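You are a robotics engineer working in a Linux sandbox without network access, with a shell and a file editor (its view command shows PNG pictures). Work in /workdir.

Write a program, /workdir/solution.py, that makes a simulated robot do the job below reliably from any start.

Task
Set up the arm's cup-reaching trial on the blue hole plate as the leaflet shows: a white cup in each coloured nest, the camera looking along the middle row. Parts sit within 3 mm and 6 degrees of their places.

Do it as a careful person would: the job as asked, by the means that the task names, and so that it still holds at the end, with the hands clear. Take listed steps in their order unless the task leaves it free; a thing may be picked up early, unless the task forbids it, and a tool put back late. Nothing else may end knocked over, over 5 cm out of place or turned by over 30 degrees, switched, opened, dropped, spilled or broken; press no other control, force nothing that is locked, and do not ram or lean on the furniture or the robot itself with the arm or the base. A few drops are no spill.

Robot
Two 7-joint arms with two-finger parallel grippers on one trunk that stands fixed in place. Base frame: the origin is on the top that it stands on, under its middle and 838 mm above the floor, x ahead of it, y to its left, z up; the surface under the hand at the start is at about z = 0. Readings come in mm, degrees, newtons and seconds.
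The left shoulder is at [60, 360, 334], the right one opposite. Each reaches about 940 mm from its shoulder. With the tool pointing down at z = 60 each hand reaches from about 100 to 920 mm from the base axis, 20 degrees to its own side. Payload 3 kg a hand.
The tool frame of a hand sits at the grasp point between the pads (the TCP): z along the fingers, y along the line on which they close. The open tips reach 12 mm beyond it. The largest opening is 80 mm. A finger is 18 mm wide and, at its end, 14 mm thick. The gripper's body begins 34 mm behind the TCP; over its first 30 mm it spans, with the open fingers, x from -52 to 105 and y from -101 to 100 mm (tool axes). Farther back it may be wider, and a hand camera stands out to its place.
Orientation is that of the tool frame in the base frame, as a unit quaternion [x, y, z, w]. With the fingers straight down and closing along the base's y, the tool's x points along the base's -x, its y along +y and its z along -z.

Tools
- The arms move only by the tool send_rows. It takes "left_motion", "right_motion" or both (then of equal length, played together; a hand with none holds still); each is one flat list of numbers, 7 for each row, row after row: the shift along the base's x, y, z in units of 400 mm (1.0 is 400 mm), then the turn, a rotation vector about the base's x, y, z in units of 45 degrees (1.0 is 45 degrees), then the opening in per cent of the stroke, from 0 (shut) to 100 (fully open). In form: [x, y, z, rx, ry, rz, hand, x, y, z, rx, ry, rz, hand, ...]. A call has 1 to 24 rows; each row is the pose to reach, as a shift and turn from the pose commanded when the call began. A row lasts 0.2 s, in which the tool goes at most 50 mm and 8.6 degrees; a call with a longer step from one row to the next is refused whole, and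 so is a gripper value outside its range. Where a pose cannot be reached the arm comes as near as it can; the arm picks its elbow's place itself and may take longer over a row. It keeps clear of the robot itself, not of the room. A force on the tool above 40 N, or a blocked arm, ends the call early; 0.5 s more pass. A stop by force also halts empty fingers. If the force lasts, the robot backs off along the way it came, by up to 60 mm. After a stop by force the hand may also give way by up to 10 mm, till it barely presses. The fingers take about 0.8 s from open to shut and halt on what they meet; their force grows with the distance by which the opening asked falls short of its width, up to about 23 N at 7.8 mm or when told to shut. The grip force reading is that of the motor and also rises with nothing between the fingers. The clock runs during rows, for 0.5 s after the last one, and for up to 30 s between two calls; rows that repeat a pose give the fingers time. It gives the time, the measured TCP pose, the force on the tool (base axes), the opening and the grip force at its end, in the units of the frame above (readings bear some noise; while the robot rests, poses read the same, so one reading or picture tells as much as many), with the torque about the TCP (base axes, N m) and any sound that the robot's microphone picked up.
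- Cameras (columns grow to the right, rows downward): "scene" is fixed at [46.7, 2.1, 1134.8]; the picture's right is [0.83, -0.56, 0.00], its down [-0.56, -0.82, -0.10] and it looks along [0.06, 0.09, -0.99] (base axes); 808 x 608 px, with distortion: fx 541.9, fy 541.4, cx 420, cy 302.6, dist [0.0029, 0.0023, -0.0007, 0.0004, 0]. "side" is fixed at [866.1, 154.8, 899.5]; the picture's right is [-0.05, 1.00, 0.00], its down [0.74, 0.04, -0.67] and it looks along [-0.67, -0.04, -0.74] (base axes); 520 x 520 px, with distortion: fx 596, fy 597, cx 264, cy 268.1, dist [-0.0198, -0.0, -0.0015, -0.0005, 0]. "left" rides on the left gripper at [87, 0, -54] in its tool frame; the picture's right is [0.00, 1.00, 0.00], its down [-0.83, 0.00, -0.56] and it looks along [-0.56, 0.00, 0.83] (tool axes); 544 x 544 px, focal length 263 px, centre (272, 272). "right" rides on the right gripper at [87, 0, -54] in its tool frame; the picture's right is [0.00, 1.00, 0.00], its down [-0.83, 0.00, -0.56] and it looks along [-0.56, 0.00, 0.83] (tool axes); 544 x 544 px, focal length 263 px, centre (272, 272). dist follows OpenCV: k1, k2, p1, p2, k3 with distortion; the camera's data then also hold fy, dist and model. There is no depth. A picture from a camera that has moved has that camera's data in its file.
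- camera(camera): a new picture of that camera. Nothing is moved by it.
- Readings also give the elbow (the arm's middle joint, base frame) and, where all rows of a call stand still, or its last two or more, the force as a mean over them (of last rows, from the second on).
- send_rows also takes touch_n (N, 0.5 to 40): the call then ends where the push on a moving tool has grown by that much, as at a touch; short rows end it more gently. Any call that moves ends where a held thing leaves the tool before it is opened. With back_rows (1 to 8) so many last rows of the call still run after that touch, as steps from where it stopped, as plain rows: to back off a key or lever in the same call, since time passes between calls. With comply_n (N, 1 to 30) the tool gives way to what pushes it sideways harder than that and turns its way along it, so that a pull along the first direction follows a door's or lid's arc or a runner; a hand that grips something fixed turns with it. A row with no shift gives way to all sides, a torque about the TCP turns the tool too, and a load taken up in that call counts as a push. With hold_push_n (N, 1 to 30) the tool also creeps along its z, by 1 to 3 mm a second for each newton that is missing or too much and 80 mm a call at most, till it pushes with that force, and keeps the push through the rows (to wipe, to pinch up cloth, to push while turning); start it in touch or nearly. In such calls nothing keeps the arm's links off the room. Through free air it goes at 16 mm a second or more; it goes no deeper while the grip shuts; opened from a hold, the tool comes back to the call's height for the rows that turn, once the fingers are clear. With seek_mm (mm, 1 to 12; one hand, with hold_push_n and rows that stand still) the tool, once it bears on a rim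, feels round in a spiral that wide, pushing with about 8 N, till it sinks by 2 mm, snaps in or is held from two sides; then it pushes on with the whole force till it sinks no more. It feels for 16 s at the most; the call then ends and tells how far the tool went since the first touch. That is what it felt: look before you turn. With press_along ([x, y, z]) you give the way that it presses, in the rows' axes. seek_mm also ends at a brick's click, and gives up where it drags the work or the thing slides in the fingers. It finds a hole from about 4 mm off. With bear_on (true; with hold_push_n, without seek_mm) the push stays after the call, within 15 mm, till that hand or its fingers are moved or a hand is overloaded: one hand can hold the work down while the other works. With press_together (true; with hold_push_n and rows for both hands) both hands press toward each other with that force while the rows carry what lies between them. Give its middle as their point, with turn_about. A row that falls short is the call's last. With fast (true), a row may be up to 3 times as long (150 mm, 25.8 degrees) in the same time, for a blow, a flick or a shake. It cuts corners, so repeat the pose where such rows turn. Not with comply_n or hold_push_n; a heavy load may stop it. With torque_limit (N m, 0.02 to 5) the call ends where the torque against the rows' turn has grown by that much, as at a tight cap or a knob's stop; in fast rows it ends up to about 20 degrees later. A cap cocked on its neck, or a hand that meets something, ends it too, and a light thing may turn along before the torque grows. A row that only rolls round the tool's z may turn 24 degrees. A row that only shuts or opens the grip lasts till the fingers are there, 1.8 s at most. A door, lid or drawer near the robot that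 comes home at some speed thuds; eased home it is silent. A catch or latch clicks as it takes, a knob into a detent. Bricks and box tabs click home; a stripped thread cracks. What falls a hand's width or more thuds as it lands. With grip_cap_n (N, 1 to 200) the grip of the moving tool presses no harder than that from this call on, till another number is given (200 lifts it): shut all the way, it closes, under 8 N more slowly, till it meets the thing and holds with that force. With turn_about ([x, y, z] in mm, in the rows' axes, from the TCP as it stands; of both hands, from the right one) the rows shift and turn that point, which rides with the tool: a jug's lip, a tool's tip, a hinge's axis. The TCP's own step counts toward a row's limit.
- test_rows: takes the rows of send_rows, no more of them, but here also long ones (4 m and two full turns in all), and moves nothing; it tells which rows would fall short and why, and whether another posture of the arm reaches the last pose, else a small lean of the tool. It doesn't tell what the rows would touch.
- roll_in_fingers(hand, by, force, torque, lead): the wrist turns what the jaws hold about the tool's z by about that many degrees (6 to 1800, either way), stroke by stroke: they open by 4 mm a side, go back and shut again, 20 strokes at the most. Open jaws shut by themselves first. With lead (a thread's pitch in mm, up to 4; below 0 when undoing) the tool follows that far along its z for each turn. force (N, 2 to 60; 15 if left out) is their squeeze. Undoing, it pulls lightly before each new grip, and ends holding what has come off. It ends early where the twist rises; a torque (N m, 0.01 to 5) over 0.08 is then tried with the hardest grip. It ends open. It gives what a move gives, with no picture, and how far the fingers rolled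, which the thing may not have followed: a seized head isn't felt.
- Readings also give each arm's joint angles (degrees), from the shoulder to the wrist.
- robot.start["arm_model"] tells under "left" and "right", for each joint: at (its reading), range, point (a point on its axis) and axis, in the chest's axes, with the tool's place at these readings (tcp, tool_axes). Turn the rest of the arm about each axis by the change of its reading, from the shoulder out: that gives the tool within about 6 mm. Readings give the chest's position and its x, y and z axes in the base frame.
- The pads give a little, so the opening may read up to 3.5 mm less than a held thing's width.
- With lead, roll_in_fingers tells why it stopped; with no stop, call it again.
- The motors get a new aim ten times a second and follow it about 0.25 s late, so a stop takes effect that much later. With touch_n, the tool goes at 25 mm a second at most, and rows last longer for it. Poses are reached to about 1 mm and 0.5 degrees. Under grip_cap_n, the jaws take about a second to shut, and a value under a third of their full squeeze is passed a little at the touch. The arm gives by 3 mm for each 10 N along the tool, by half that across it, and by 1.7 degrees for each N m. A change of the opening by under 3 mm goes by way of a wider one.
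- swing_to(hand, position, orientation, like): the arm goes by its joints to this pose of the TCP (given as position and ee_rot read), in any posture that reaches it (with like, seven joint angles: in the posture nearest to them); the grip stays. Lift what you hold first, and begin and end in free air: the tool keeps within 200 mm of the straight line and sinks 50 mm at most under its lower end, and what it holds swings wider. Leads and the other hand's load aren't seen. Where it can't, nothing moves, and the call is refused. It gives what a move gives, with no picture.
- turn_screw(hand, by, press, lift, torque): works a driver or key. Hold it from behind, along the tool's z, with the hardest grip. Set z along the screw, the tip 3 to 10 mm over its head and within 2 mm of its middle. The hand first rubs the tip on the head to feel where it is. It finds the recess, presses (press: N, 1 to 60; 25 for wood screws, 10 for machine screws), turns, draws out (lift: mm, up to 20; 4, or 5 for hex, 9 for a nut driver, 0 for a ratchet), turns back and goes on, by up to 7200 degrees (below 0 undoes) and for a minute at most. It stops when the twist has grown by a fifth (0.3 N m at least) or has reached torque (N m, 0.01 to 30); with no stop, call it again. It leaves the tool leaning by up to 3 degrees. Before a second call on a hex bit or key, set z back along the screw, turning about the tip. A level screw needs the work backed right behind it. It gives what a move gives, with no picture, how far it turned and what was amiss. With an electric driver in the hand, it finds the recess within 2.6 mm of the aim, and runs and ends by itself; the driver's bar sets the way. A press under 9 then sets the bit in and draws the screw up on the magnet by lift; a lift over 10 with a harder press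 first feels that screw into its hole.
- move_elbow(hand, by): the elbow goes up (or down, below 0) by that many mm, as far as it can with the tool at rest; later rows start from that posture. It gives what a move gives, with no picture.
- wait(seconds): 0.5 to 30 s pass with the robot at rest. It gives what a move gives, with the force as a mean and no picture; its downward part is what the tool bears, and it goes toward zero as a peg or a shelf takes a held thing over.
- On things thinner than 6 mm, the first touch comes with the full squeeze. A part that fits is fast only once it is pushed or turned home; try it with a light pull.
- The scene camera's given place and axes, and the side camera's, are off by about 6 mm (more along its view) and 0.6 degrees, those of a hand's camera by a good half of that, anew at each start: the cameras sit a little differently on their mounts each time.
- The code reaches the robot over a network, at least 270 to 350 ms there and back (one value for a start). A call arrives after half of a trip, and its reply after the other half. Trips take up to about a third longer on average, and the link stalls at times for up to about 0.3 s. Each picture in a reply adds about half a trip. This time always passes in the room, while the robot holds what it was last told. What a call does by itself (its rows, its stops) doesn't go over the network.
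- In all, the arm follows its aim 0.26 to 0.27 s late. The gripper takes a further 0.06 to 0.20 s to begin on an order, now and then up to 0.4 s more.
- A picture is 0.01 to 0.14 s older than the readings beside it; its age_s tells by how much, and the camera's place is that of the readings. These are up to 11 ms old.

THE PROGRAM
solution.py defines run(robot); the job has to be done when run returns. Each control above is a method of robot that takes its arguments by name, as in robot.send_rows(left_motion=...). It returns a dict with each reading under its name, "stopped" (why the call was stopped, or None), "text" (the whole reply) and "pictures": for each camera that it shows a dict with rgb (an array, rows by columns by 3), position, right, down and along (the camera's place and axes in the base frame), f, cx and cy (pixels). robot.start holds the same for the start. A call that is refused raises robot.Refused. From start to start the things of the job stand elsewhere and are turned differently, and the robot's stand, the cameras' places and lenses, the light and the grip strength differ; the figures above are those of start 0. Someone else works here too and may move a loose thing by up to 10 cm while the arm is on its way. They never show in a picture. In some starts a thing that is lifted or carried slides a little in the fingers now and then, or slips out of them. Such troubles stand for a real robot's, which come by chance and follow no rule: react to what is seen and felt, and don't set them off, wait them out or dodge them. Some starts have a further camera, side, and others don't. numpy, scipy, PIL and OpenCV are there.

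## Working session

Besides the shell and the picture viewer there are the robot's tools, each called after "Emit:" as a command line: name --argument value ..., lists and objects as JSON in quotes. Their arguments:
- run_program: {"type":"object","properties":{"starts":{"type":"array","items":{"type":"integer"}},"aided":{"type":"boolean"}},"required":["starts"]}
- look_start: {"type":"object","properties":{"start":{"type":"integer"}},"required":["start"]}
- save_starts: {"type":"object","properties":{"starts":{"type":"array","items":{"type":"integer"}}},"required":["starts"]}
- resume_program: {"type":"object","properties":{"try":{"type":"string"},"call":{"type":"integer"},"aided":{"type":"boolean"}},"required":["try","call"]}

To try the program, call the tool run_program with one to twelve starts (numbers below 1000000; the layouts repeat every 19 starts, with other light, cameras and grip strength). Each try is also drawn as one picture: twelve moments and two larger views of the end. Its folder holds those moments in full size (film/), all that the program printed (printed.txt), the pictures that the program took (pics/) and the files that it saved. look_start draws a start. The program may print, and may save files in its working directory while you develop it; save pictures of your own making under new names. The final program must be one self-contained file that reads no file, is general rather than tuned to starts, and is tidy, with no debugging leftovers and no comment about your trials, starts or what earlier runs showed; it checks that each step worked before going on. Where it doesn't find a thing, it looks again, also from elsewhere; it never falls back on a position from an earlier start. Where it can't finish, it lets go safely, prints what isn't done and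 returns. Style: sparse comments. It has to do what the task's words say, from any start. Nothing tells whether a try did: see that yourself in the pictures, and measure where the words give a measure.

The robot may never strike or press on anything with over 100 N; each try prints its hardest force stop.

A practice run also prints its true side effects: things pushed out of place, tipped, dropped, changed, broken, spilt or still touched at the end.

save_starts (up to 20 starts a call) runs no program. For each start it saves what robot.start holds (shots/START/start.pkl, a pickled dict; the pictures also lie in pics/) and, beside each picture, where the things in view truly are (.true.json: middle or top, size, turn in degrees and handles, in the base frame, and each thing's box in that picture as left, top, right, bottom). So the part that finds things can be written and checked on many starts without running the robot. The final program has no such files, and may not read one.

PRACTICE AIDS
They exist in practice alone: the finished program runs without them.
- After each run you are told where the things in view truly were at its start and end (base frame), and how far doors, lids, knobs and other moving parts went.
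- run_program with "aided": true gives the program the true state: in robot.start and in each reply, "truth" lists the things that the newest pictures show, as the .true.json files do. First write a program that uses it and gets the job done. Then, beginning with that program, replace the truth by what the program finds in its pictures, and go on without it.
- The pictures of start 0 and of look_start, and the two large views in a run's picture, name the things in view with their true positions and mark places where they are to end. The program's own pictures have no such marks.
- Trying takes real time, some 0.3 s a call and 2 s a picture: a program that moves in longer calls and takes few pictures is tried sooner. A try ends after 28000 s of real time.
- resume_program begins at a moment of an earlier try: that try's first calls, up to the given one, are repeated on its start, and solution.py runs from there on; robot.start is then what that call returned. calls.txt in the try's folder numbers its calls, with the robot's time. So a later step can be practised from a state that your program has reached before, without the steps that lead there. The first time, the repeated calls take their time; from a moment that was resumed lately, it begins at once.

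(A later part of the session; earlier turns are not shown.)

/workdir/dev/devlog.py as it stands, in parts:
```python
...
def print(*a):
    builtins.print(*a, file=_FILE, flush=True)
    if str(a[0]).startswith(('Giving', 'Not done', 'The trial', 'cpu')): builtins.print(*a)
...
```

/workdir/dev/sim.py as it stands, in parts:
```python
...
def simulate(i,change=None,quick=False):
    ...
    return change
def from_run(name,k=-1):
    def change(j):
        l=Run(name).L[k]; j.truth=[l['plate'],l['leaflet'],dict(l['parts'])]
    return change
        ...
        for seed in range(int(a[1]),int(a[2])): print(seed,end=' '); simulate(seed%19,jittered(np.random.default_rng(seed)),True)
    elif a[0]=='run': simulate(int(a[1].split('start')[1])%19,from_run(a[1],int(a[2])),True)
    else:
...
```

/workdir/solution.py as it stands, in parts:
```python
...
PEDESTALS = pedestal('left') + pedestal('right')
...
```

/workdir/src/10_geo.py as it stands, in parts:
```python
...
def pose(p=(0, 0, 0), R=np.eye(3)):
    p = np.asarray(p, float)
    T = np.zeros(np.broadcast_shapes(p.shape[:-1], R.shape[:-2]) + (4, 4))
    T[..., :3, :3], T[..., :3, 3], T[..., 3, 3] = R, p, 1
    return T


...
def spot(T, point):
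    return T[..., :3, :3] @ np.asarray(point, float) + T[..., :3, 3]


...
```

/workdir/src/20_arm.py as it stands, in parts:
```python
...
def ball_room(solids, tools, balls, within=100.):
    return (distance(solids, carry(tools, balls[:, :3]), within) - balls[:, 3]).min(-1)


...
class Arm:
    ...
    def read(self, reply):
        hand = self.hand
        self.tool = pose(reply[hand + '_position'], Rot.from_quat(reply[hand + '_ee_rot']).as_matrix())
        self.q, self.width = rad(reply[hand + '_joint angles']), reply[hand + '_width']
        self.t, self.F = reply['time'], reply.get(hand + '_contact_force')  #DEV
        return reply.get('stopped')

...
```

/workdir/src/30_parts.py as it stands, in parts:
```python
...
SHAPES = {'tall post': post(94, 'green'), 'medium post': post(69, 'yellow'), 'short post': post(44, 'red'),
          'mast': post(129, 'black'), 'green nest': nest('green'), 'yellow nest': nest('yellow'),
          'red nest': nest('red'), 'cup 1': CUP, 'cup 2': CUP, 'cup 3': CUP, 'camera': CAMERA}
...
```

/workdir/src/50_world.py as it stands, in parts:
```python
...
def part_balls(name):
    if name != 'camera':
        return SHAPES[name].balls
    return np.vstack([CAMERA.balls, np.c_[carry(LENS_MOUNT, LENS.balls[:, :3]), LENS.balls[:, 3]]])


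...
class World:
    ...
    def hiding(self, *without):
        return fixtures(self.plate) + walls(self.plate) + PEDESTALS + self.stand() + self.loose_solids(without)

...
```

```bash
cd /workdir/dev; export OMP_NUM_THREADS=1 OPENBLAS_NUM_THREADS=1; python3 - <<'E'
s=open('sim.py').read()
s=s.replace("def from_run(","""def moved_stand(dx,dy):
    def change(j):
        P,L,parts=j.truth; S=pose((310+dx-P[0,3],10+dy-P[1,3],0)); j.truth=[S@P,S@L,{n:S@T for n,T in parts.items()}]
        W=World(); W.plate,W.leaflet,W.parts=j.truth; rng=np.random.default_rng(0); print((dx,dy),end=' ')
        for n,T in W.parts.items():
            for _ in range(999):
                U=W.parts[n]; m=spot(U,SHAPES[n].middle)
                if np.hypot(*m[:2])>85 and m[0]>20 and ball_room(PEDESTALS,U,part_balls(n))>40 and (U is T or ball_room(W.hiding(n)[1:],U,part_balls(n))>15): break
                W.parts[n]=pose((rng.uniform(0,250),rng.uniform(-150,150),0))@T
    return change
def from_run(""").replace("    elif a[0]=='run':","""    elif a[0]=='stand':
        O=[(0,-50),(50,0),(-50,0),(0,100),(0,-100),(100,0),(-100,50),(-100,-50),(50,50),(-50,-50),(-100,100)]
        for seed in range(int(a[1]),int(a[2])): print(seed,end=' '); simulate(seed%19,moved_stand(*O[seed%len(O)]),True)
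    elif a[0]=='run':""")
open('sim.py','w').write(s)
E
(timeout 1700 python3 sim.py stand 0 22 > /tmp/a.txt 2>&1 & timeout 1700 python3 sim.py stand 22 44 > /tmp/b.txt 2>&1; wait); cat /tmp/a.txt /tmp/b.txt | cut -c1-250
```

```text
Still running in the background as job /tmp/bash_jobs.1000/240addb08793 (pid 8237).
```

```bash
cat /tmp/a.txt /tmp/b.txt | cut -c1-230
```

```text
0 (0, -50) 0 ok 262s cpu 36 tp:l2.9 mp:l2.4*90 mp:l6.5 sp:l1.4 mm:l1.3 rn:r2.6 yn:r2.9 gn:l2.6 cc:r3.8 c2:r1.2 c3:r1.0 c1:r1.3 []
1 (50, 0) 1 ok 247s cpu 40 sp:r2.2*0 tp:r0.9 mp:l1.5 sp:l1.3 mm:l1.2 rn:l1.5 yn:r2.6 gn:r1.6 cc:r2.8 c3:r1.2 c2:r1.4 c1:l1.8 []
2 (-50, 0) 2 ok 241s cpu 47 tp:l2.2 mp:l0.6 sp:l3.5 mm:l1.5 rn:l2.4 yn:r2.8 gn:r2.2 cc:r1.3 c3:l4.9 c2:r2.7 c1:r2.0 []
3 (0, 100) 3 ok 228s cpu 32 tp:l1.6 mp:r1.6 sp:r1.8 mm:r1.0 yn:r2.6 rn:r1.7 gn:r2.8 cc:r2.8 c2:l1.8 c3:l1.3 c1:l0.9 []
4 (0, -100) 4 ok 229s cpu 22 tp:l9.3 mp:l1.0 sp:l1.4 mm:l1.4 rn:l2.0 yn:l1.9 gn:l4.0 cc:l1.6 c2:l1.0 c3:l1.3 c1:r1.9 []
5 (100, 0) 5 ok 260s cpu 41 tp:r1.7 mp:r0.6 sp:r1.4 rn:r3.0*0 mm:r1.3 rn:r1.5 yn:r1.3 cc:r1.6*0 gn:r1.7 cc:r1.3 c2:r1.3 c3:r1.1 c1:l1.7 []
6 (-100, 50) 6 ok 409s cpu 116 tp:r2.2 mp:l2.0 sp:l1.2 mm:r1.9 rn:r2.8 yn:r1.7 PUSH-gn:r[-37.   0.]z35l15 c3:r4.1*0 cc:r2.1*0 c2:r3.5*0 PUSH-gn:r[-32. -18.]z35l15 mm:r1.1*0 gn:r4.2*0 mm:r1.3 gn:r1.8 cc:r1.4 c3:l2.0 c1:r2.4 c2:r1.0
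7 (-100, -50) 7 ok 255s cpu 57 tp:l1.6 mp:l1.6 sp:l4.0 mm:l1.3 rn:r3.2 yn:r2.7 gn:l4.4 cc:r6.3 c3:r4.0 c2:r1.4 c1:r2.0 []
8 (50, 50) 8 ok 248s cpu 37 tp:r1.6 mp:r0.5 sp:r1.9 mm:r0.9 rn:r5.0 yn:l2.2 gn:l2.3 cc:l5.4 cc:l1.5 c3:l1.3 c1:l0.8 c2:l1.0 []
9 (-50, -50) 9 ok 232s cpu 29 tp:l1.6 mp:l0.4 sp:l1.7 mm:l1.2 rn:l1.4 yn:r5.3 gn:r3.4 cc:r3.2 c2:r1.4 c1:r1.2 c3:r2.2 []
22 (0, -50) 3 ok 223s cpu 31 tp:l1.6 mp:l1.4 sp:l1.9 mm:l1.4 yn:l1.7 rn:l2.0 gn:l2.5 cc:l2.6 c2:l1.1 c3:l1.4 c1:l1.0 []
23 (50, 0) 4 ok 234s cpu 27 tp:r6.2 mp:r1.2 sp:r1.7 mm:r1.2 rn:r2.2 yn:l2.0 gn:l4.1 cc:l1.7 c2:l1.1 c3:r1.7 c1:r1.4 []
24 (-50, 0) 5 ok 273s cpu 47 tp:r1.8 mp:r0.6 sp:r1.3 rn:r3.6*0 mm:r1.4 rn:r1.6 yn:r2.2 cc:r1.6*0 gn:l2.9 cc:l1.8 c2:l1.2 c3:r3.2 c1:r1.5 []
25 (0, 100) 6 ok 251s cpu 39 tp:r1.8 mp:l3.1 sp:l2.0 gn:r2.7*0 mm:r1.3 rn:r1.3 yn:r1.2 gn:r1.9 cc:r1.7 c3:l3.5 c1:l1.2 c2:l1.8 []
26 (0, -100) 7 ok 235s cpu 30 tp:r1.6 mp:l1.8 sp:l2.2 mm:l1.4 rn:l1.6 yn:l1.3 gn:l2.1 cc:r5.4 c3:r1.5 c2:r1.3 c1:r1.2 []
27 (100, 0) 8 ok 243s cpu 34 tp:r1.6 mp:r0.6 sp:r1.9 mm:r0.9 rn:r5.1 yn:l2.1 gn:l2.2 cc:l5.5 cc:l1.7 c3:l1.1 c1:l0.7 c2:l0.9 []
28 (-100, 50) 9 ok 404s cpu 92 tp:l1.6 mp:l0.4 sp:r2.8 mm:r1.1 rn:r1.4 PUSH-yn:r[-32. -18.]z35l15 cc:r2.8*0 c2:r3.2*0 PUSH-yn:r[32. 18.]z38l30 yn:r4.1 rn:r1.6*0 gn:r4.4*0 rn:r1.8 gn:r1.5 cc:r1.6 cc:l9.1 c2:l1.4 c1:l1.1 c3:l3.1 []
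29 (-100, -50) 10 ok 343s cpu 74 tp:l2.4*90 tp:l6.2 mp:l2.1 gn:l4.1*0 sp:l10.7*90 sp:r9.6 mm:l2.2 rn:r4.1 yn:r2.4 gn:l3.1 cc:l1.6 c2:l1.7 c3:l0.9 c1:r2.6 []
30 (50, 50) 11 ok 251s cpu 39 tp:l1.6 mp:l0.7 sp:l1.1 mm:l1.2 rn:l1.6 yn:l2.6 gn:l2.3 cc:r6.9 cc:r0.9 c2:r1.4 c3:r1.5 c1:l1.8 []
31 (-50, -50) 12 ok 244s cpu 33 tp:l1.5 mp:l2.2 sp:r2.7 mm:r1.1 rn:l2.4 yn:r3.7 gn:r3.0 cc:r2.1 c2:r1.5 c1:r1.2 c3:r1.4 []
32 (-100, 100) 13 STUCK I find no way to grasp the red nest 223s cpu 175 tp:r6.5*90 tp:r5.6 mp:r1.0 sp:l4.0 mm:r1.9 cc:r1.7*0 c2:l6.4*0 mm:r2.1*0 mm:r1.0 ['no clear way for the left arm', 'no clear way for the left arm', 'no clear
33 (0, -50) 14 ok 224s cpu 32 tp:r1.6 mp:r0.7 sp:r1.5 mm:r1.1 rn:r1.4 yn:r1.7 gn:l2.6 cc:r3.2 c3:r3.4 c2:r1.4 c1:r1.4 []
34 (50, 0) 15 ok 253s cpu 40 tp:l1.4 mp:l0.9 sp:l1.4 mm:l1.3 rn:l1.2 yn:l2.1 gn:r2.4 cc:l7.8 cc:r2.0 c1:r1.2 c2:r0.8 c3:r1.3 []
```

```bash
cd /workdir/dev; export OMP_NUM_THREADS=1 OPENBLAS_NUM_THREADS=1; tail -n 3 /tmp/a.txt /tmp/b.txt | cut -c1-400; kill -- -$(cat /tmp/bash_jobs.1000/240addb08793/pid); (timeout 400 python3 -u sim.py -v stand 32 33 > /tmp/a2.txt 2>&1 & timeout 400 python3 -u sim.py -v stand 10 11 > /tmp/b2.txt 2>&1; wait); cut -c1-130 /tmp/a2.txt | head -50;  cut -c1-130 /tmp/b2.txt | head -40
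```

```text
==> /tmp/a.txt <==
7 (-100, -50) 7 ok 255s cpu 57 tp:l1.6 mp:l1.6 sp:l4.0 mm:l1.3 rn:r3.2 yn:r2.7 gn:l4.4 cc:r6.3 c3:r4.0 c2:r1.4 c1:r2.0 []
8 (50, 50) 8 ok 248s cpu 37 tp:r1.6 mp:r0.5 sp:r1.9 mm:r0.9 rn:r5.0 yn:l2.2 gn:l2.3 cc:l5.4 cc:l1.5 c3:l1.3 c1:l0.8 c2:l1.0 []
9 (-50, -50) 9 ok 232s cpu 29 tp:l1.6 mp:l0.4 sp:l1.7 mm:l1.2 rn:l1.4 yn:r5.3 gn:r3.4 cc:r3.2 c2:r1.4 c1:r1.2 c3:r2.2 []

==> /tmp/b.txt <==
32 (-100, 100) 13 STUCK I find no way to grasp the red nest 223s cpu 175 tp:r6.5*90 tp:r5.6 mp:r1.0 sp:l4.0 mm:r1.9 cc:r1.7*0 c2:l6.4*0 mm:r2.1*0 mm:r1.0 ['no clear way for the left arm', 'no clear way for the left arm', 'no clear way for the left arm', 'no clear way for the left arm', 'no clear way for the left arm', 'no clear way for the left arm']
33 (0, -50) 14 ok 224s cpu 32 tp:r1.6 mp:r0.7 sp:r1.5 mm:r1.1 rn:r1.4 yn:r1.7 gn:l2.6 cc:r3.2 c3:r3.4 c2:r1.4 c1:r1.4 []
34 (50, 0) 15 ok 253s cpu 40 tp:l1.4 mp:l0.9 sp:l1.4 mm:l1.3 rn:l1.2 yn:l2.1 gn:r2.4 cc:l7.8 cc:r2.0 c1:r1.2 c2:r0.8 c3:r1.3 []
32 (-100, 100) MOVE tall post right 6.5 to [178.  65.  31.] 2 hold [-6. -0. 23.] 120.0 open 40
MOVE tall post right 5.6 to [265.   0.   4.] 24 hold [ 6.  0. 54.] 60.0 open 40
MOVE medium post right 1.0 to [265. 110.   4.] 24 hold [ 0.  0. 43.] 10.0 open 40
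MOVE short post left 4.0 to [155.  55.   4.] 24 hold [ 2.  1. 38.] 30.0 open 40
MOVE mast right 1.9 to [210. 220.   4.] 24 hold [  0.   0. 103.] 0.0 open 40
MOVE camera right 1.7 to [ 105. -115.    4.] 120 hold [ 0.  0. 56.] 0.0 open 54.4
MOVE cup 2 left 6.4 to [ 120. -175.    0.] 120 hold [ 0.  0. 46.] 50.0 open 66
PUSH red nest left [248. 314.  37.] [-32. -18.   0.] 30.0
no clear way for the left arm
PUSH red nest left [248. 314.  37.] [-32. -18.   0.] 30.0
no clear way for the left arm
PUSH red nest left [248. 314.  37.] [-32. -18.   0.] 30.0
no clear way for the left arm
PUSH red nest left [248. 314.  37.] [-32. -18.   0.] 30.0
no clear way for the left arm
PUSH red nest left [248. 314.  37.] [-32. -18.   0.] 30.0
no clear way for the left arm
PUSH red nest left [248. 314.  37.] [-32. -18.   0.] 30.0
no clear way for the left arm
MOVE mast right 2.1 to [155. 165.   4.] 120 hold [  0.   0. 103.] 0.0 open 40
MOVE mast right 1.0 to [210. 220.   4.] 24 hold [  0.   0. 103.] 0.0 open 40
13 STUCK I find no way to grasp the red nest 223s cpu 381 tp:r6.5*90 tp:r5.6 mp:r1.0 sp:l4.0 mm:r1.9 cc:r1.7*0 c2:l6.4*0 mm:r2.1*0
10 (-100, 100) MOVE tall post right 2.4 to [193.  65.  31.] 2 hold [-7.  0. 50.] 90.0 open 40
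MOVE tall post right 5.8 to [265.   0.   4.] 24 hold [-5.  0. 62.] 50.0 open 40
MOVE medium post left 2.0 to [265. 110.   4.] 24 hold [ 0.  0. 43.] 10.0 open 40
PUSH short post right [70. 86. 37.] [ 18. -32.   0.] 30.0
PUSH short post right [102.  -1.  23.] [ 0. 37.  0.] 30.0
MOVE green nest right 3.0 to [ 175. -115.    4.] 60 hold [ 0.  0. 25.] 10.0 open 66
MOVE yellow nest right 4.6 to [ 175. -115.    4.] 48 hold [ 1. -1. 21.] 30.0 open 66
MOVE short post right 5.4 to [164. 124.  31.] 2 hold [-7.  0. 16.] 110.0 open 40
MOVE short post right 2.1 to [164. 124.  31.] 2 hold [ 7.  0. 24.] 90.0 open 40
MOVE short post right 1.8 to [164. 124.  31.] 2 hold [ 7.  0. 24.] 90.0 open 40
MOVE short post right 1.8 to [164. 124.  31.] 2 hold [ 7.  0. 24.] 90.0 open 40
MOVE short post right 1.8 to [164. 124.  31.] 2 hold [ 7.  0. 24.] 90.0 open 40
MOVE short post right 1.8 to [164. 124.  31.] 2 hold [ 7.  0. 24.] 90.0 open 40
MOVE short post right 1.8 to [164. 124.  31.] 2 hold [ 7.  0. 24.] 90.0 open 40
MOVE short post right 1.8 to [164. 124.  31.] 2 hold [ 7.  0. 24.] 90.0 open 40
```

```bash
cd /workdir; ls; wc -l src/*.py; ps aux | grep python | head
```

```text
data
dev
pics
runs
shots
solution.py
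src
start0
  213 src/10_geo.py
  185 src/20_arm.py
  161 src/30_parts.py
  150 src/40_vision.py
  158 src/45_fit.py
  269 src/50_world.py
  243 src/60_plan.py
  475 src/70_job.py
 1854 total
agent     8241  0.0  0.0   7696  3188 ?        S    02:54   0:00 timeout 1700 python3 sim.py stand 0 22
agent     8242  0.0  0.0   7696  3164 ?        S    02:54   0:00 timeout 1700 python3 sim.py stand 22 44
agent     8616  0.0  0.0   4320  2688 ?        S    03:21   0:00 grep python
```

```bash
cd /workdir; cat src/70*.py
```

```text
# ---------------------------------------------------------------- the job

SURVEY = {'right': [(355, -135, 180), (370, -270, 100), (265, -135, 60), (220, 45, 0)],
          'left': [(355, 90, 180), (400, 270, -150), (355, 440, -120), (265, 270, -90), (260, 150, -10)]}
MOST_MOVES = 60


class Stuck(Exception):
    """The job cannot be finished."""


def first(options):
    return next(filter(None, options), None)


class Job:
    def __init__(self, robot):
        self.robot, self.world = robot, World()
        self.arms = {hand: Arm(robot, hand) for hand in SIDE}
        self.arm, self.rng = self.arms['right'], np.random.default_rng(0)
        self.grip = self.plan = self.source = self.targets = None
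        self.failures, self.moved, self.cleared, self.camera_views = [], [], [], []
        self.unsure = True

    # ---- getting about

    def postures(self):
        return {hand: arm.q for hand, arm in self.arms.items()}

    def obstacles(self, arm):
        other = self.arms[OTHER[arm.hand]]
        return self.world.solids() + arm_solids(other.hand, other.q, ARMS_APART)

    def rise(self, arm, height):
        """Lifts the tool straight up toward this height, as far as the arm goes freely."""
        path = raised(arm.tool, np.arange(15., height - arm.tool[2, 3] + 15, 15))
        if len(path):
            solids, other = [] if self.world.plate is None else walls(self.world.plate), self.arms[OTHER[arm.hand]]
            room = ball_room(arm_solids(other.hand, other.q), path, PALM)
            free = arm_room(arm.hand, follow(arm.hand, arm.q[None], path)[0], solids) > -12
            free &= room > min(room[0] - 2, 30)
            if free[0]:
                arm.slide(path[free.cumprod().sum() - 1], 25)

    def park(self, arm):
        if np.abs(arm.q - PARKED).max() > .1:
            arm.travel(PARKED, self.obstacles(arm))

    def use(self, hand):
        self.park(self.arms[OTHER[hand]])
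        self.arm = self.arms[hand]
        return self.arm

    # ---- looking

    def picture(self, arm):
        other, world = self.arms[OTHER[arm.hand]], self.world
        reply = self.robot.camera(camera=arm.hand)
        view = View(reply['pictures'][arm.hand], arm.hand, arm.width, world.mounts[arm.hand],
                    arm_solids(arm.hand, arm.q)[:12] + arm_solids(other.hand, other.q))
        if world.plate is not None:
            world.calibrate([view])
        self.camera_views = self.camera_views[-11:] + [view]
        DEV_LOG(self, arm, view, reply)  #DEV
        return view

    def sweep(self, round_number):
        """Takes pictures from all over the table; each later round takes them from other places."""
        views = []
        for hand in sorted(SIDE, key=lambda hand: hand != self.arm.hand):
            arm = self.use(hand)
            for x, y, yaw in SURVEY[hand]:
                solids = self.obstacles(arm)
                for doubt in (round_number > 0, 1, 1, 1):
                    shift = doubt * self.rng.uniform(-1, 1, 3) * (60, 60, 50)
                    low = 50 * doubt * (self.world.leaflet is not None)
                    T = pose((x + shift[0], y + shift[1], 302 - low), pointing_down(rad(yaw + shift[2]), rad(-17)))
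                    q = arm.best_posture(T, solids) if ball_room(solids, T, hand_balls(80)) > 15 else None
                    if q is not None:
                        break
                try:
                    if q is not None:
                        arm.travel(q, solids)
                        if arm.opening < 70:
                            arm.set_fingers(80)
                        views.append(self.picture(arm))
                except Trouble as trouble:
                    print(trouble)
        return views

    def survey(self):
        """Finds the plate, the leaflet's stand and every part."""
        world, world.views = self.world, []
        for round_number in range(4):
            world.views = world.views[-9:] + self.sweep(round_number)
            world.find_furniture()
            if world.plate is not None and world.leaflet is not None:
                world.search(DOUBTFUL - .02 * round_number)
                if not world.missing():
                    self.unsure = False
                    return
        lacking = ['plate'] if world.plate is None else ['leaflet'] if world.leaflet is None else world.missing()
        raise Stuck(f'I cannot find the {", ".join(lacking)}')

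    def check(self, name):
        """Takes a close picture, to see that the parts in it are still there, and tells exactly where this one is."""
        view, world = self.picture(self.arm), self.world
        tracks = {other: world.track(other, view, other == name) for other in {name, *world.tops()}}
        for other, (T, score) in tracks.items():  #DEV
            if score is not None: print('   track', other, round(score, 2), gap(world.parts[other], T)[0].round(1), '<--' * (other == name))  #DEV
        gone = [other for other, (_, score) in tracks.items()
                if score is not None and score < (GONE if other == name else GONE / 1.8)]
        if gone:
            self.camera_views = [view]
            for other in gone:
                world.lose(other)
            raise Trouble(f'not where expected: {", ".join(gone)}')
        return tracks[name][0]

    def check_lens(self):
        """Looks at the trial camera from in front of its lens, and notes where it points."""
        world, T = self.world, self.world.parts['camera']
        front = np.arctan2(T[1, 1], T[0, 1])
        outlooks = itertools.product(rad(np.arange(-60, 61, 15)), rad([0, 15, 30]), (60, 90))
        yaws, pitches, backs = np.array(list(outlooks)).T
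        tools = pose(spot(T, (0, 0, 55)), pointing_down(front + yaws, pitches)) @ pose(np.outer(-backs, UP))
        for hand in (self.arm.hand, OTHER[self.arm.hand]):
            costs = hand_costs(tools, self.arms[hand].opening, world.solids()) + yaws ** 2 - 2 * pitches
            _, k, _ = best_station(hand, tools, costs, world.solids(), self.arms[hand].q, backed)
            if k is not None:
                arm = self.use(hand)
                arm.travel(arm.best_posture(tools[k], self.obstacles(arm)), self.obstacles(arm))
                seen = fit_lens(self.check('camera'), self.camera_views[-1:], world.hiding('camera'))[0]
                world.parts['camera'] = pose(T[:3, 3], seen[:3, :3])
                print('   lens check', np.degrees(gap(self.world.plate, self.world.parts['camera'])[1]))  #DEV
                return

    # ---- taking and setting down

    def holding(self):
        return self.world.held is not None and abs(self.arm.width - self.plan.width + 1) < 5

    def keep_hold(self):
        if not self.holding():
            raise Trouble(f'the {self.world.held} slipped out')

    def take(self, name, plan, targets):
        print('MOVE', name, plan.hand, round(plan.cost, 1), 'to', targets[0, :3, 3].round(), len(targets), 'hold', plan.hold[:3, 3].round(), np.degrees(np.arccos(np.clip(-plan.hold[2, 2], -1, 1))).round(), 'open', plan.opening)  #DEV
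        world, arm, self.plan, self.targets = self.world, self.use(plan.hand), plan, targets
        self.failures.append((plan.hand, world.parts[name] @ plan.hold))
        arm.travel(plan.entry, self.obstacles(arm))
        arm.set_fingers(plan.opening)
        expected = world.parts[name]
        T = self.check(name)
        T = world.parts[name] = fit_lens(T, self.camera_views, world.hiding(name), 25)[0] if name == 'camera' else T
        tool = aligned(expected, T[:3, 2], np.zeros(3))
        tool = pose(T[:3, 3], tool[:3, :3]) @ plan.hold
        if ball_room(lens_solids(name, T), tool, hand_balls(plan.width)) < 1:
            raise Trouble('the lens is in the way of the fingers')
        self.unsure = True
        arm.slide(tool, touch_n=4)
        if apart(arm.tool, tool) > 5:
            arm.slide(backed(tool, STANDOFF))
            raise Trouble(f'the hand met something on its way to the {name}')
        arm.settle(tool, 1.8)
        arm.set_fingers(0, grip_cap_n=14 if SHAPES[name] is CUP else 200)
        world.held, self.source = name, (tool, world.parts.pop(name))
        self.grip = squared(np.linalg.inv(arm.tool) @ T, name == 'camera')
        if not self.holding():
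            arm.set_fingers(plan.opening)
            arm.slide(backed(tool, STANDOFF))
            raise Trouble(f'the fingers did not close on the {name} as they should')
        balls = part_balls(name)
        arm.load = np.c_[carry(self.grip, balls[:, :3]), balls[:, 3] + 1]
        if not arm.slide(raised(tool, LIFT), 10) or not self.holding():
            raise Trouble(f'the {name} did not come up')
        self.failures.pop()
        self.moved.append(name)
        if name == world.trapped:
            world.trapped, self.cleared = None, []

    def push(self, name, hand, entry, start, stroke):
        print('PUSH', name, hand, start[:3, 3].round(), stroke.round(), np.degrees(np.pi - tilt(start)).round())  #DEV
        world, arm = self.world, self.use(hand)
        self.cleared.append(name)
        arm.set_fingers(0)
        arm.travel(entry, self.obstacles(arm))
        T = self.check(name)
        start = pose(spot(T - world.parts[name], SHAPES[name].middle)) @ start
        self.unsure = True
        if arm.slide(start, touch_n=3):
            arm.slide(pose(stroke) @ start, touch_n=6)
            world.parts[name] = pose(gap(start, arm.tool)[0] * (.9, .9, 0)) @ T
        arm.slide(raised(pose(-4 * unit(stroke)) @ arm.tool, LIFT), 12)

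    def hover(self, targets):
        """Carries the held part over the best of the targets, and returns that one."""
        arm, world = self.arm, self.world
        tools = targets @ np.linalg.inv(self.grip)
        costs = hand_costs(tools, self.plan.opening - 2, world.solids(), steepest=rad(90), margin=.6)
        if world.held == 'camera':
            costs += np.arccos(np.clip(targets[:, :3, 1] @ world.plate[:3, 1], -1, 1))
        for _, failed in self.failures:
            costs += [2 * np.exp(-3 * np.sum(gap(tool, failed)[1] ** 2)) for tool in tools]
        _, k, q = best_station(arm.hand, tools, costs, world.solids(), arm.q, raised)
        if k is None:
            return None
        self.failures.append((arm.hand, tools[k]))
        arm.travel(q, self.obstacles(arm))
        self.failures.pop()
        self.keep_hold()
        grip = self.grip  #DEV
        self.grip = fit_in_hand(world.held, arm.tool, self.grip, self.picture(arm), world.hiding())
        print('   in hand', *np.round(DEV_FITS, 2), gap(grip, self.grip)[0].round(1), np.degrees(gap(grip, self.grip)[1]).round(1))  #DEV
        return targets[k] if tilt(targets[k]) < .1 else self.laid_down(tools[k], targets[k])

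    def laid_down(self, tool, target):
        """Where the held part comes to lie if the hand keeps its planned turn, however the part has moved in it."""
        T, points = tool @ self.grip, part_balls(self.world.held)[:, :3]
        return raised(T, max(carry(target, points)[:, 2].min() - carry(T, points)[:, 2].min(), 1 - self.hand_room(T)))

    def hand_room(self, target):
        return ball_room(self.world.solids(), target @ np.linalg.inv(self.grip), hand_balls(self.plan.opening - 2))

    def lower(self, target, socket):
        """Sets the held part down at the target, and tells how far short of it the part stays."""
        arm = self.arm
        tool = target @ np.linalg.inv(self.grip)
        over = raised(tool, (socket or 9 * (target[2, 3] > 30)) + 4)
        if arm.slide(over, touch_n=4):
            arm.settle(over, .8)
        self.keep_hold()
        arm.stay(11, hold_push_n=8 if socket else 4, press_along=[0, 0, -1])
        if socket and arm.tool[2, 3] - tool[2, 3] > 3:
            arm.stay(4, hold_push_n=12, seek_mm=4, press_along=[0, 0, -1])
        arm.aim = arm.tool
        self.keep_hold()
        print('   lowered', gap(tool, arm.tool)[0].round(1))  #DEV
        return arm.tool[2, 3] - tool[2, 3]

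    def release(self):
        arm, world = self.arm, self.world
        name, T, wide = world.held, arm.tool @ self.grip, min(self.plan.width + 34, 80)
        room = ball_room(world.solids(), backed(arm.tool, np.arange(0, STANDOFF, 10)), hand_balls(wide)).min()
        arm.set_fingers(wide if room > 7 else self.plan.opening, grip_cap_n=200)
        world.held, arm.load, world.parts[name] = None, NO_LOAD, T
        self.camera_views = [] if name == 'camera' else self.camera_views
        if not arm.slide(backed(arm.tool, STANDOFF), 14):
            raise Trouble(f'the hand met something as it left the {name}')

    def put(self, targets):
        """Puts the held part at one of the targets. False if it is still in the hand."""
        world, name, asides = self.world, self.world.held, iter((0, 3.5, -3.5))
        for _ in range(3):
            try:
                target = self.hover(targets)
            except Refusal:
                continue
            if target is None:
                return False
            if self.hand_room(target) < .3:
                continue
            socket = SHAPES[name].peg * (tilt(target) < .1)
            aside = np.cross(self.arm.tool[:3, 1], UP) * (next(asides) if socket else 0)
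            miss = self.lower(pose(aside) @ target, socket)
            if miss < (9.5 if socket else 6):
                self.release()
                world.parts[name] = target
                found = self.check(name)
                seated = socket and alike(SHAPES[name], target, found, 7 if abs(miss) < 2.5 else 3.5, rad(5))
                world.parts[name] = target if seated else found
                self.unsure = abs(miss) > 3.5
                return True
            self.failures.append((self.arm.hand, self.arm.tool))
            self.arm.slide(raised(self.arm.tool, 40), 10)
        return False

    def put_anywhere(self):
        world, name = self.world, self.world.held
        tool, T = self.source
        back = self.laid_down(tool, T)
        for targets in [standing_places(name, world), *lying_places(name, world, back, True), T[None], back[None]]:
            if len(targets) and self.put(targets):
                return
        raise Stuck(f'I find no place for the {name}')

    # ---- deciding

    def plan_for(self, name, targets, T=None, without=()):
        T = self.world.parts[name] if T is None else T
        if not len(targets):
            return NO_PLAN
        return plan_move(name, T, targets, self.world.solids(name, *without), self.postures(), self.failures)

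    def way_aside(self, name):
        world, T = self.world, self.world.parts[name]
        choices = [standing_places(name, world)] + lying_places(name, world, T, True)[:8]
        for targets in choices + lying_places(name, world, T, True, 180)[:4 * (tilt(T) > rad(150))]:
            plan = self.plan_for(name, targets)
            if plan.hand:
                return functools.partial(self.take, name, plan, targets)

    def way_home(self, name, step):
        """The next move that brings the part nearer to its place: straight there, or to where it is better to grasp."""
        world, seat = self.world, self.world.seat(step)

        def straight(T):
            best = self.plan_for(name, seat[None], T) if name == 'camera' else NO_PLAN, seat[None]
            if not best[0].hand or best[0].cost > 5 and apart(seat, T) >= 5:
                plan = self.plan_for(name, seat @ SPINS, T)
                if plan.cost + 1.5 < best[0].cost:
                    best = plan, seat @ SPINS
            return best

        T = world.parts[name]
        best = straight(T)
        bar = best[0].cost - 2
        for targets in lying_places(name, world, T, False) if tilt(T) > rad(45) else []:
            if bar < 7.5:
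                break
            onward = straight(targets[0])[0].cost
            plan = self.plan_for(name, targets) if onward < bar else NO_PLAN
            if plan.hand:
                best, bar = (plan, targets), onward - .5
        return best[0].hand and functools.partial(self.take, name, *best)

    def neighbours(self, name, among, points, reach):
        middles = {other: spot(self.world.parts[other], SHAPES[other].middle) for other in among if other != name}
        spans = {other: min(np.hypot(*(middle - point)[:2]) for point in points) for other, middle in middles.items()}
        return sorted((other for other in spans if spans[other] < reach), key=spans.get)

    def in_the_way(self, name, step):
        """A part that rests on this one, blocks the step's place, or would be shut in by the step."""
        world, seat = self.world, self.world.seat(step)
        if name not in world.tops():
            return max(world.stack(name), key=lambda other: world.parts[other][2, 3])
        for other in self.neighbours(name, world.unplaced(), [seat[:3, 3]], 110):
            T, solids = world.parts[other], world.solids(name, other)
            if ball_room(part_solids(other, T), raised(seat, np.arange(0, 100, 8)), part_balls(name)).min() < 2.5:
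                return other
            afterwards = lift_cost(other, T, solids + part_solids(name, seat))
            if afterwards > EASY and afterwards > lift_cost(other, T, solids) + 1:
                return other

    def part_for(self, step):
        world = self.world
        names = [name for name in world.parts if name.startswith(STEPS[step][0]) and name not in world.placed()]
        return min(names, key=lambda name: (name not in world.tops(), apart(world.parts[name], world.seat(step))))

    def way_by_push(self, name):
        world = self.world
        push = self.cleared.count(name) < 6 and plan_push(name, world.parts[name], world.solids(name), self.postures())
        return push and functools.partial(self.push, name, *push)

    def dig_out(self, name):
        """For a part that no hand gets at: moves a loose neighbour, pushes the part, or else takes a tower down."""
        world, T, world.trapped = self.world, self.world.parts[name], name
        tops = self.neighbours(name, world.tops(), [spot(T, SHAPES[name].middle)], 170)
        loose = [top for top in tops if top in world.unplaced()]
        in_vain = {top: lift_cost(name, T, world.solids(name, *world.stack(top))) > EASY for top in tops}
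        tops = [top for top in tops if top not in self.cleared]
        tops.sort(key=lambda top: (in_vain[top], top not in loose))
        easy = [top for top in tops if top in loose and not in_vain[top]]
        for other in easy + [name] + [top for top in tops if top not in easy]:
            move = other != name and self.way_aside(other)
            if move:
                self.cleared.append(other)
            move = move or other in loose + [name] and self.way_by_push(other)
            if move:
                return move

    def make_room(self, name, step):
        """Moves the loose part that is most in the way, or this one itself, into the open; they take turns."""
        world, seat = self.world, self.world.seat(step)
        if self.way_aside(name):
            near = self.neighbours(name, world.unplaced(), [world.parts[name][:3, 3], seat[:3, 3]], 170)
            near.sort(key=lambda other: self.plan_for(name, seat @ SPINS, without=[other]).cost)
            return first(self.way_aside(other) for other in sorted(near[:1] + [name] + near[1:], key=self.moved.count))

    def next_move(self, steps):
        step, name = steps[0], self.part_for(steps[0])
        other = self.world.trapped
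        if other == name or other not in self.world.unplaced():
            other = self.in_the_way(name, step)
            for twin in steps[1:]:
                if other == STEPS[twin][0] and name.endswith('nest') and other.endswith('nest'):
                    step, name = twin, other
                    other = self.in_the_way(name, step)
        move = (other and (self.way_aside(other) or self.dig_out(other))
                or self.way_home(name, step) or self.make_room(name, step) or self.dig_out(name))
        if not move:
            raise Stuck(f'I find no way to grasp the {name}')
        return move

    def deliver(self):
        name = self.world.held
        if not self.put(self.targets):
            self.put_anywhere()
        if name == 'camera' and tilt(self.world.parts[name]) < .1:
            self.check_lens()

    def steps_left(self):
        return [step for step in range(len(STEPS)) if self.world.plate is None or not self.world.occupant(step)]

    def recover(self):
        """After trouble: keeps what is still held, and draws the hand up out of the parts."""
        arm, world = self.arm, self.world
        if world.held and not self.holding():
            world.held, arm.load, self.unsure = None, NO_LOAD, True
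            arm.set_fingers(self.plan.opening, grip_cap_n=200)
        self.unsure |= bool(world.missing())
        self.rise(arm, 200 + 60 * bool(world.held))

    def build(self):
        for arm in self.arms.values():
            self.rise(arm, 330)
            if arm.tool[0, 3] > 520:
                arm.slide(pose((500, arm.tool[1, 3], 350), arm.tool[:3, :3]))
        inspected = False
        for _ in range(MOST_MOVES):
            try:
                if not self.world.held:
                    if self.unsure or not (self.steps_left() or inspected):
                        self.survey()
                        inspected = True
                    if not self.steps_left():
                        return
                    inspected = False
                    self.next_move(self.steps_left())()
                if self.world.held:
                    self.deliver()
            except Trouble as trouble:
                print(trouble)
                self.recover()
        raise Stuck('too many moves went wrong')

    def let_go(self):
        """Sets down whatever is still held, and takes both hands out of the way."""
        for action in (self.put_anywhere, self.set_down_here):
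            with contextlib.suppress(Trouble, Stuck):
                if self.holding():
                    action()
        for arm in sorted(self.arms.values(), key=lambda arm: arm is not self.arm):
            with contextlib.suppress(Trouble):
                self.rise(arm, 220)
                self.park(arm)

    def set_down_here(self):
        self.arm.slide(raised(self.arm.tool, -self.arm.tool[2, 3]), touch_n=3)
        self.release()


def squared(grip, keep_heading):
    """A part's pose in the tool's frame, once the pads have centred it between them."""
    pivot = np.array([0, 0, -grip[:3, 3] @ grip[:3, 2]])
    grip = aligned(grip, grip[:3, 2] * (1, 0, 1), pivot)
    grip[1, 3] = 0
    return grip if keep_heading else grip @ spin(2, -np.arctan2(grip[1, 0], grip[1, 1]))


def run(robot):
    job = Job(robot)
    try:
        job.build()
    except Exception as reason:
        traceback.print_exc()  #DEV
        print(f'Giving up: {reason}.')
        print('Not done:', ', '.join(STEPS[step][0] for step in job.steps_left()) or 'the last check')
    else:
        print('The trial is set up.')
    finally:
        job.let_go()
        DEV_SAVE(job)  #DEV
```

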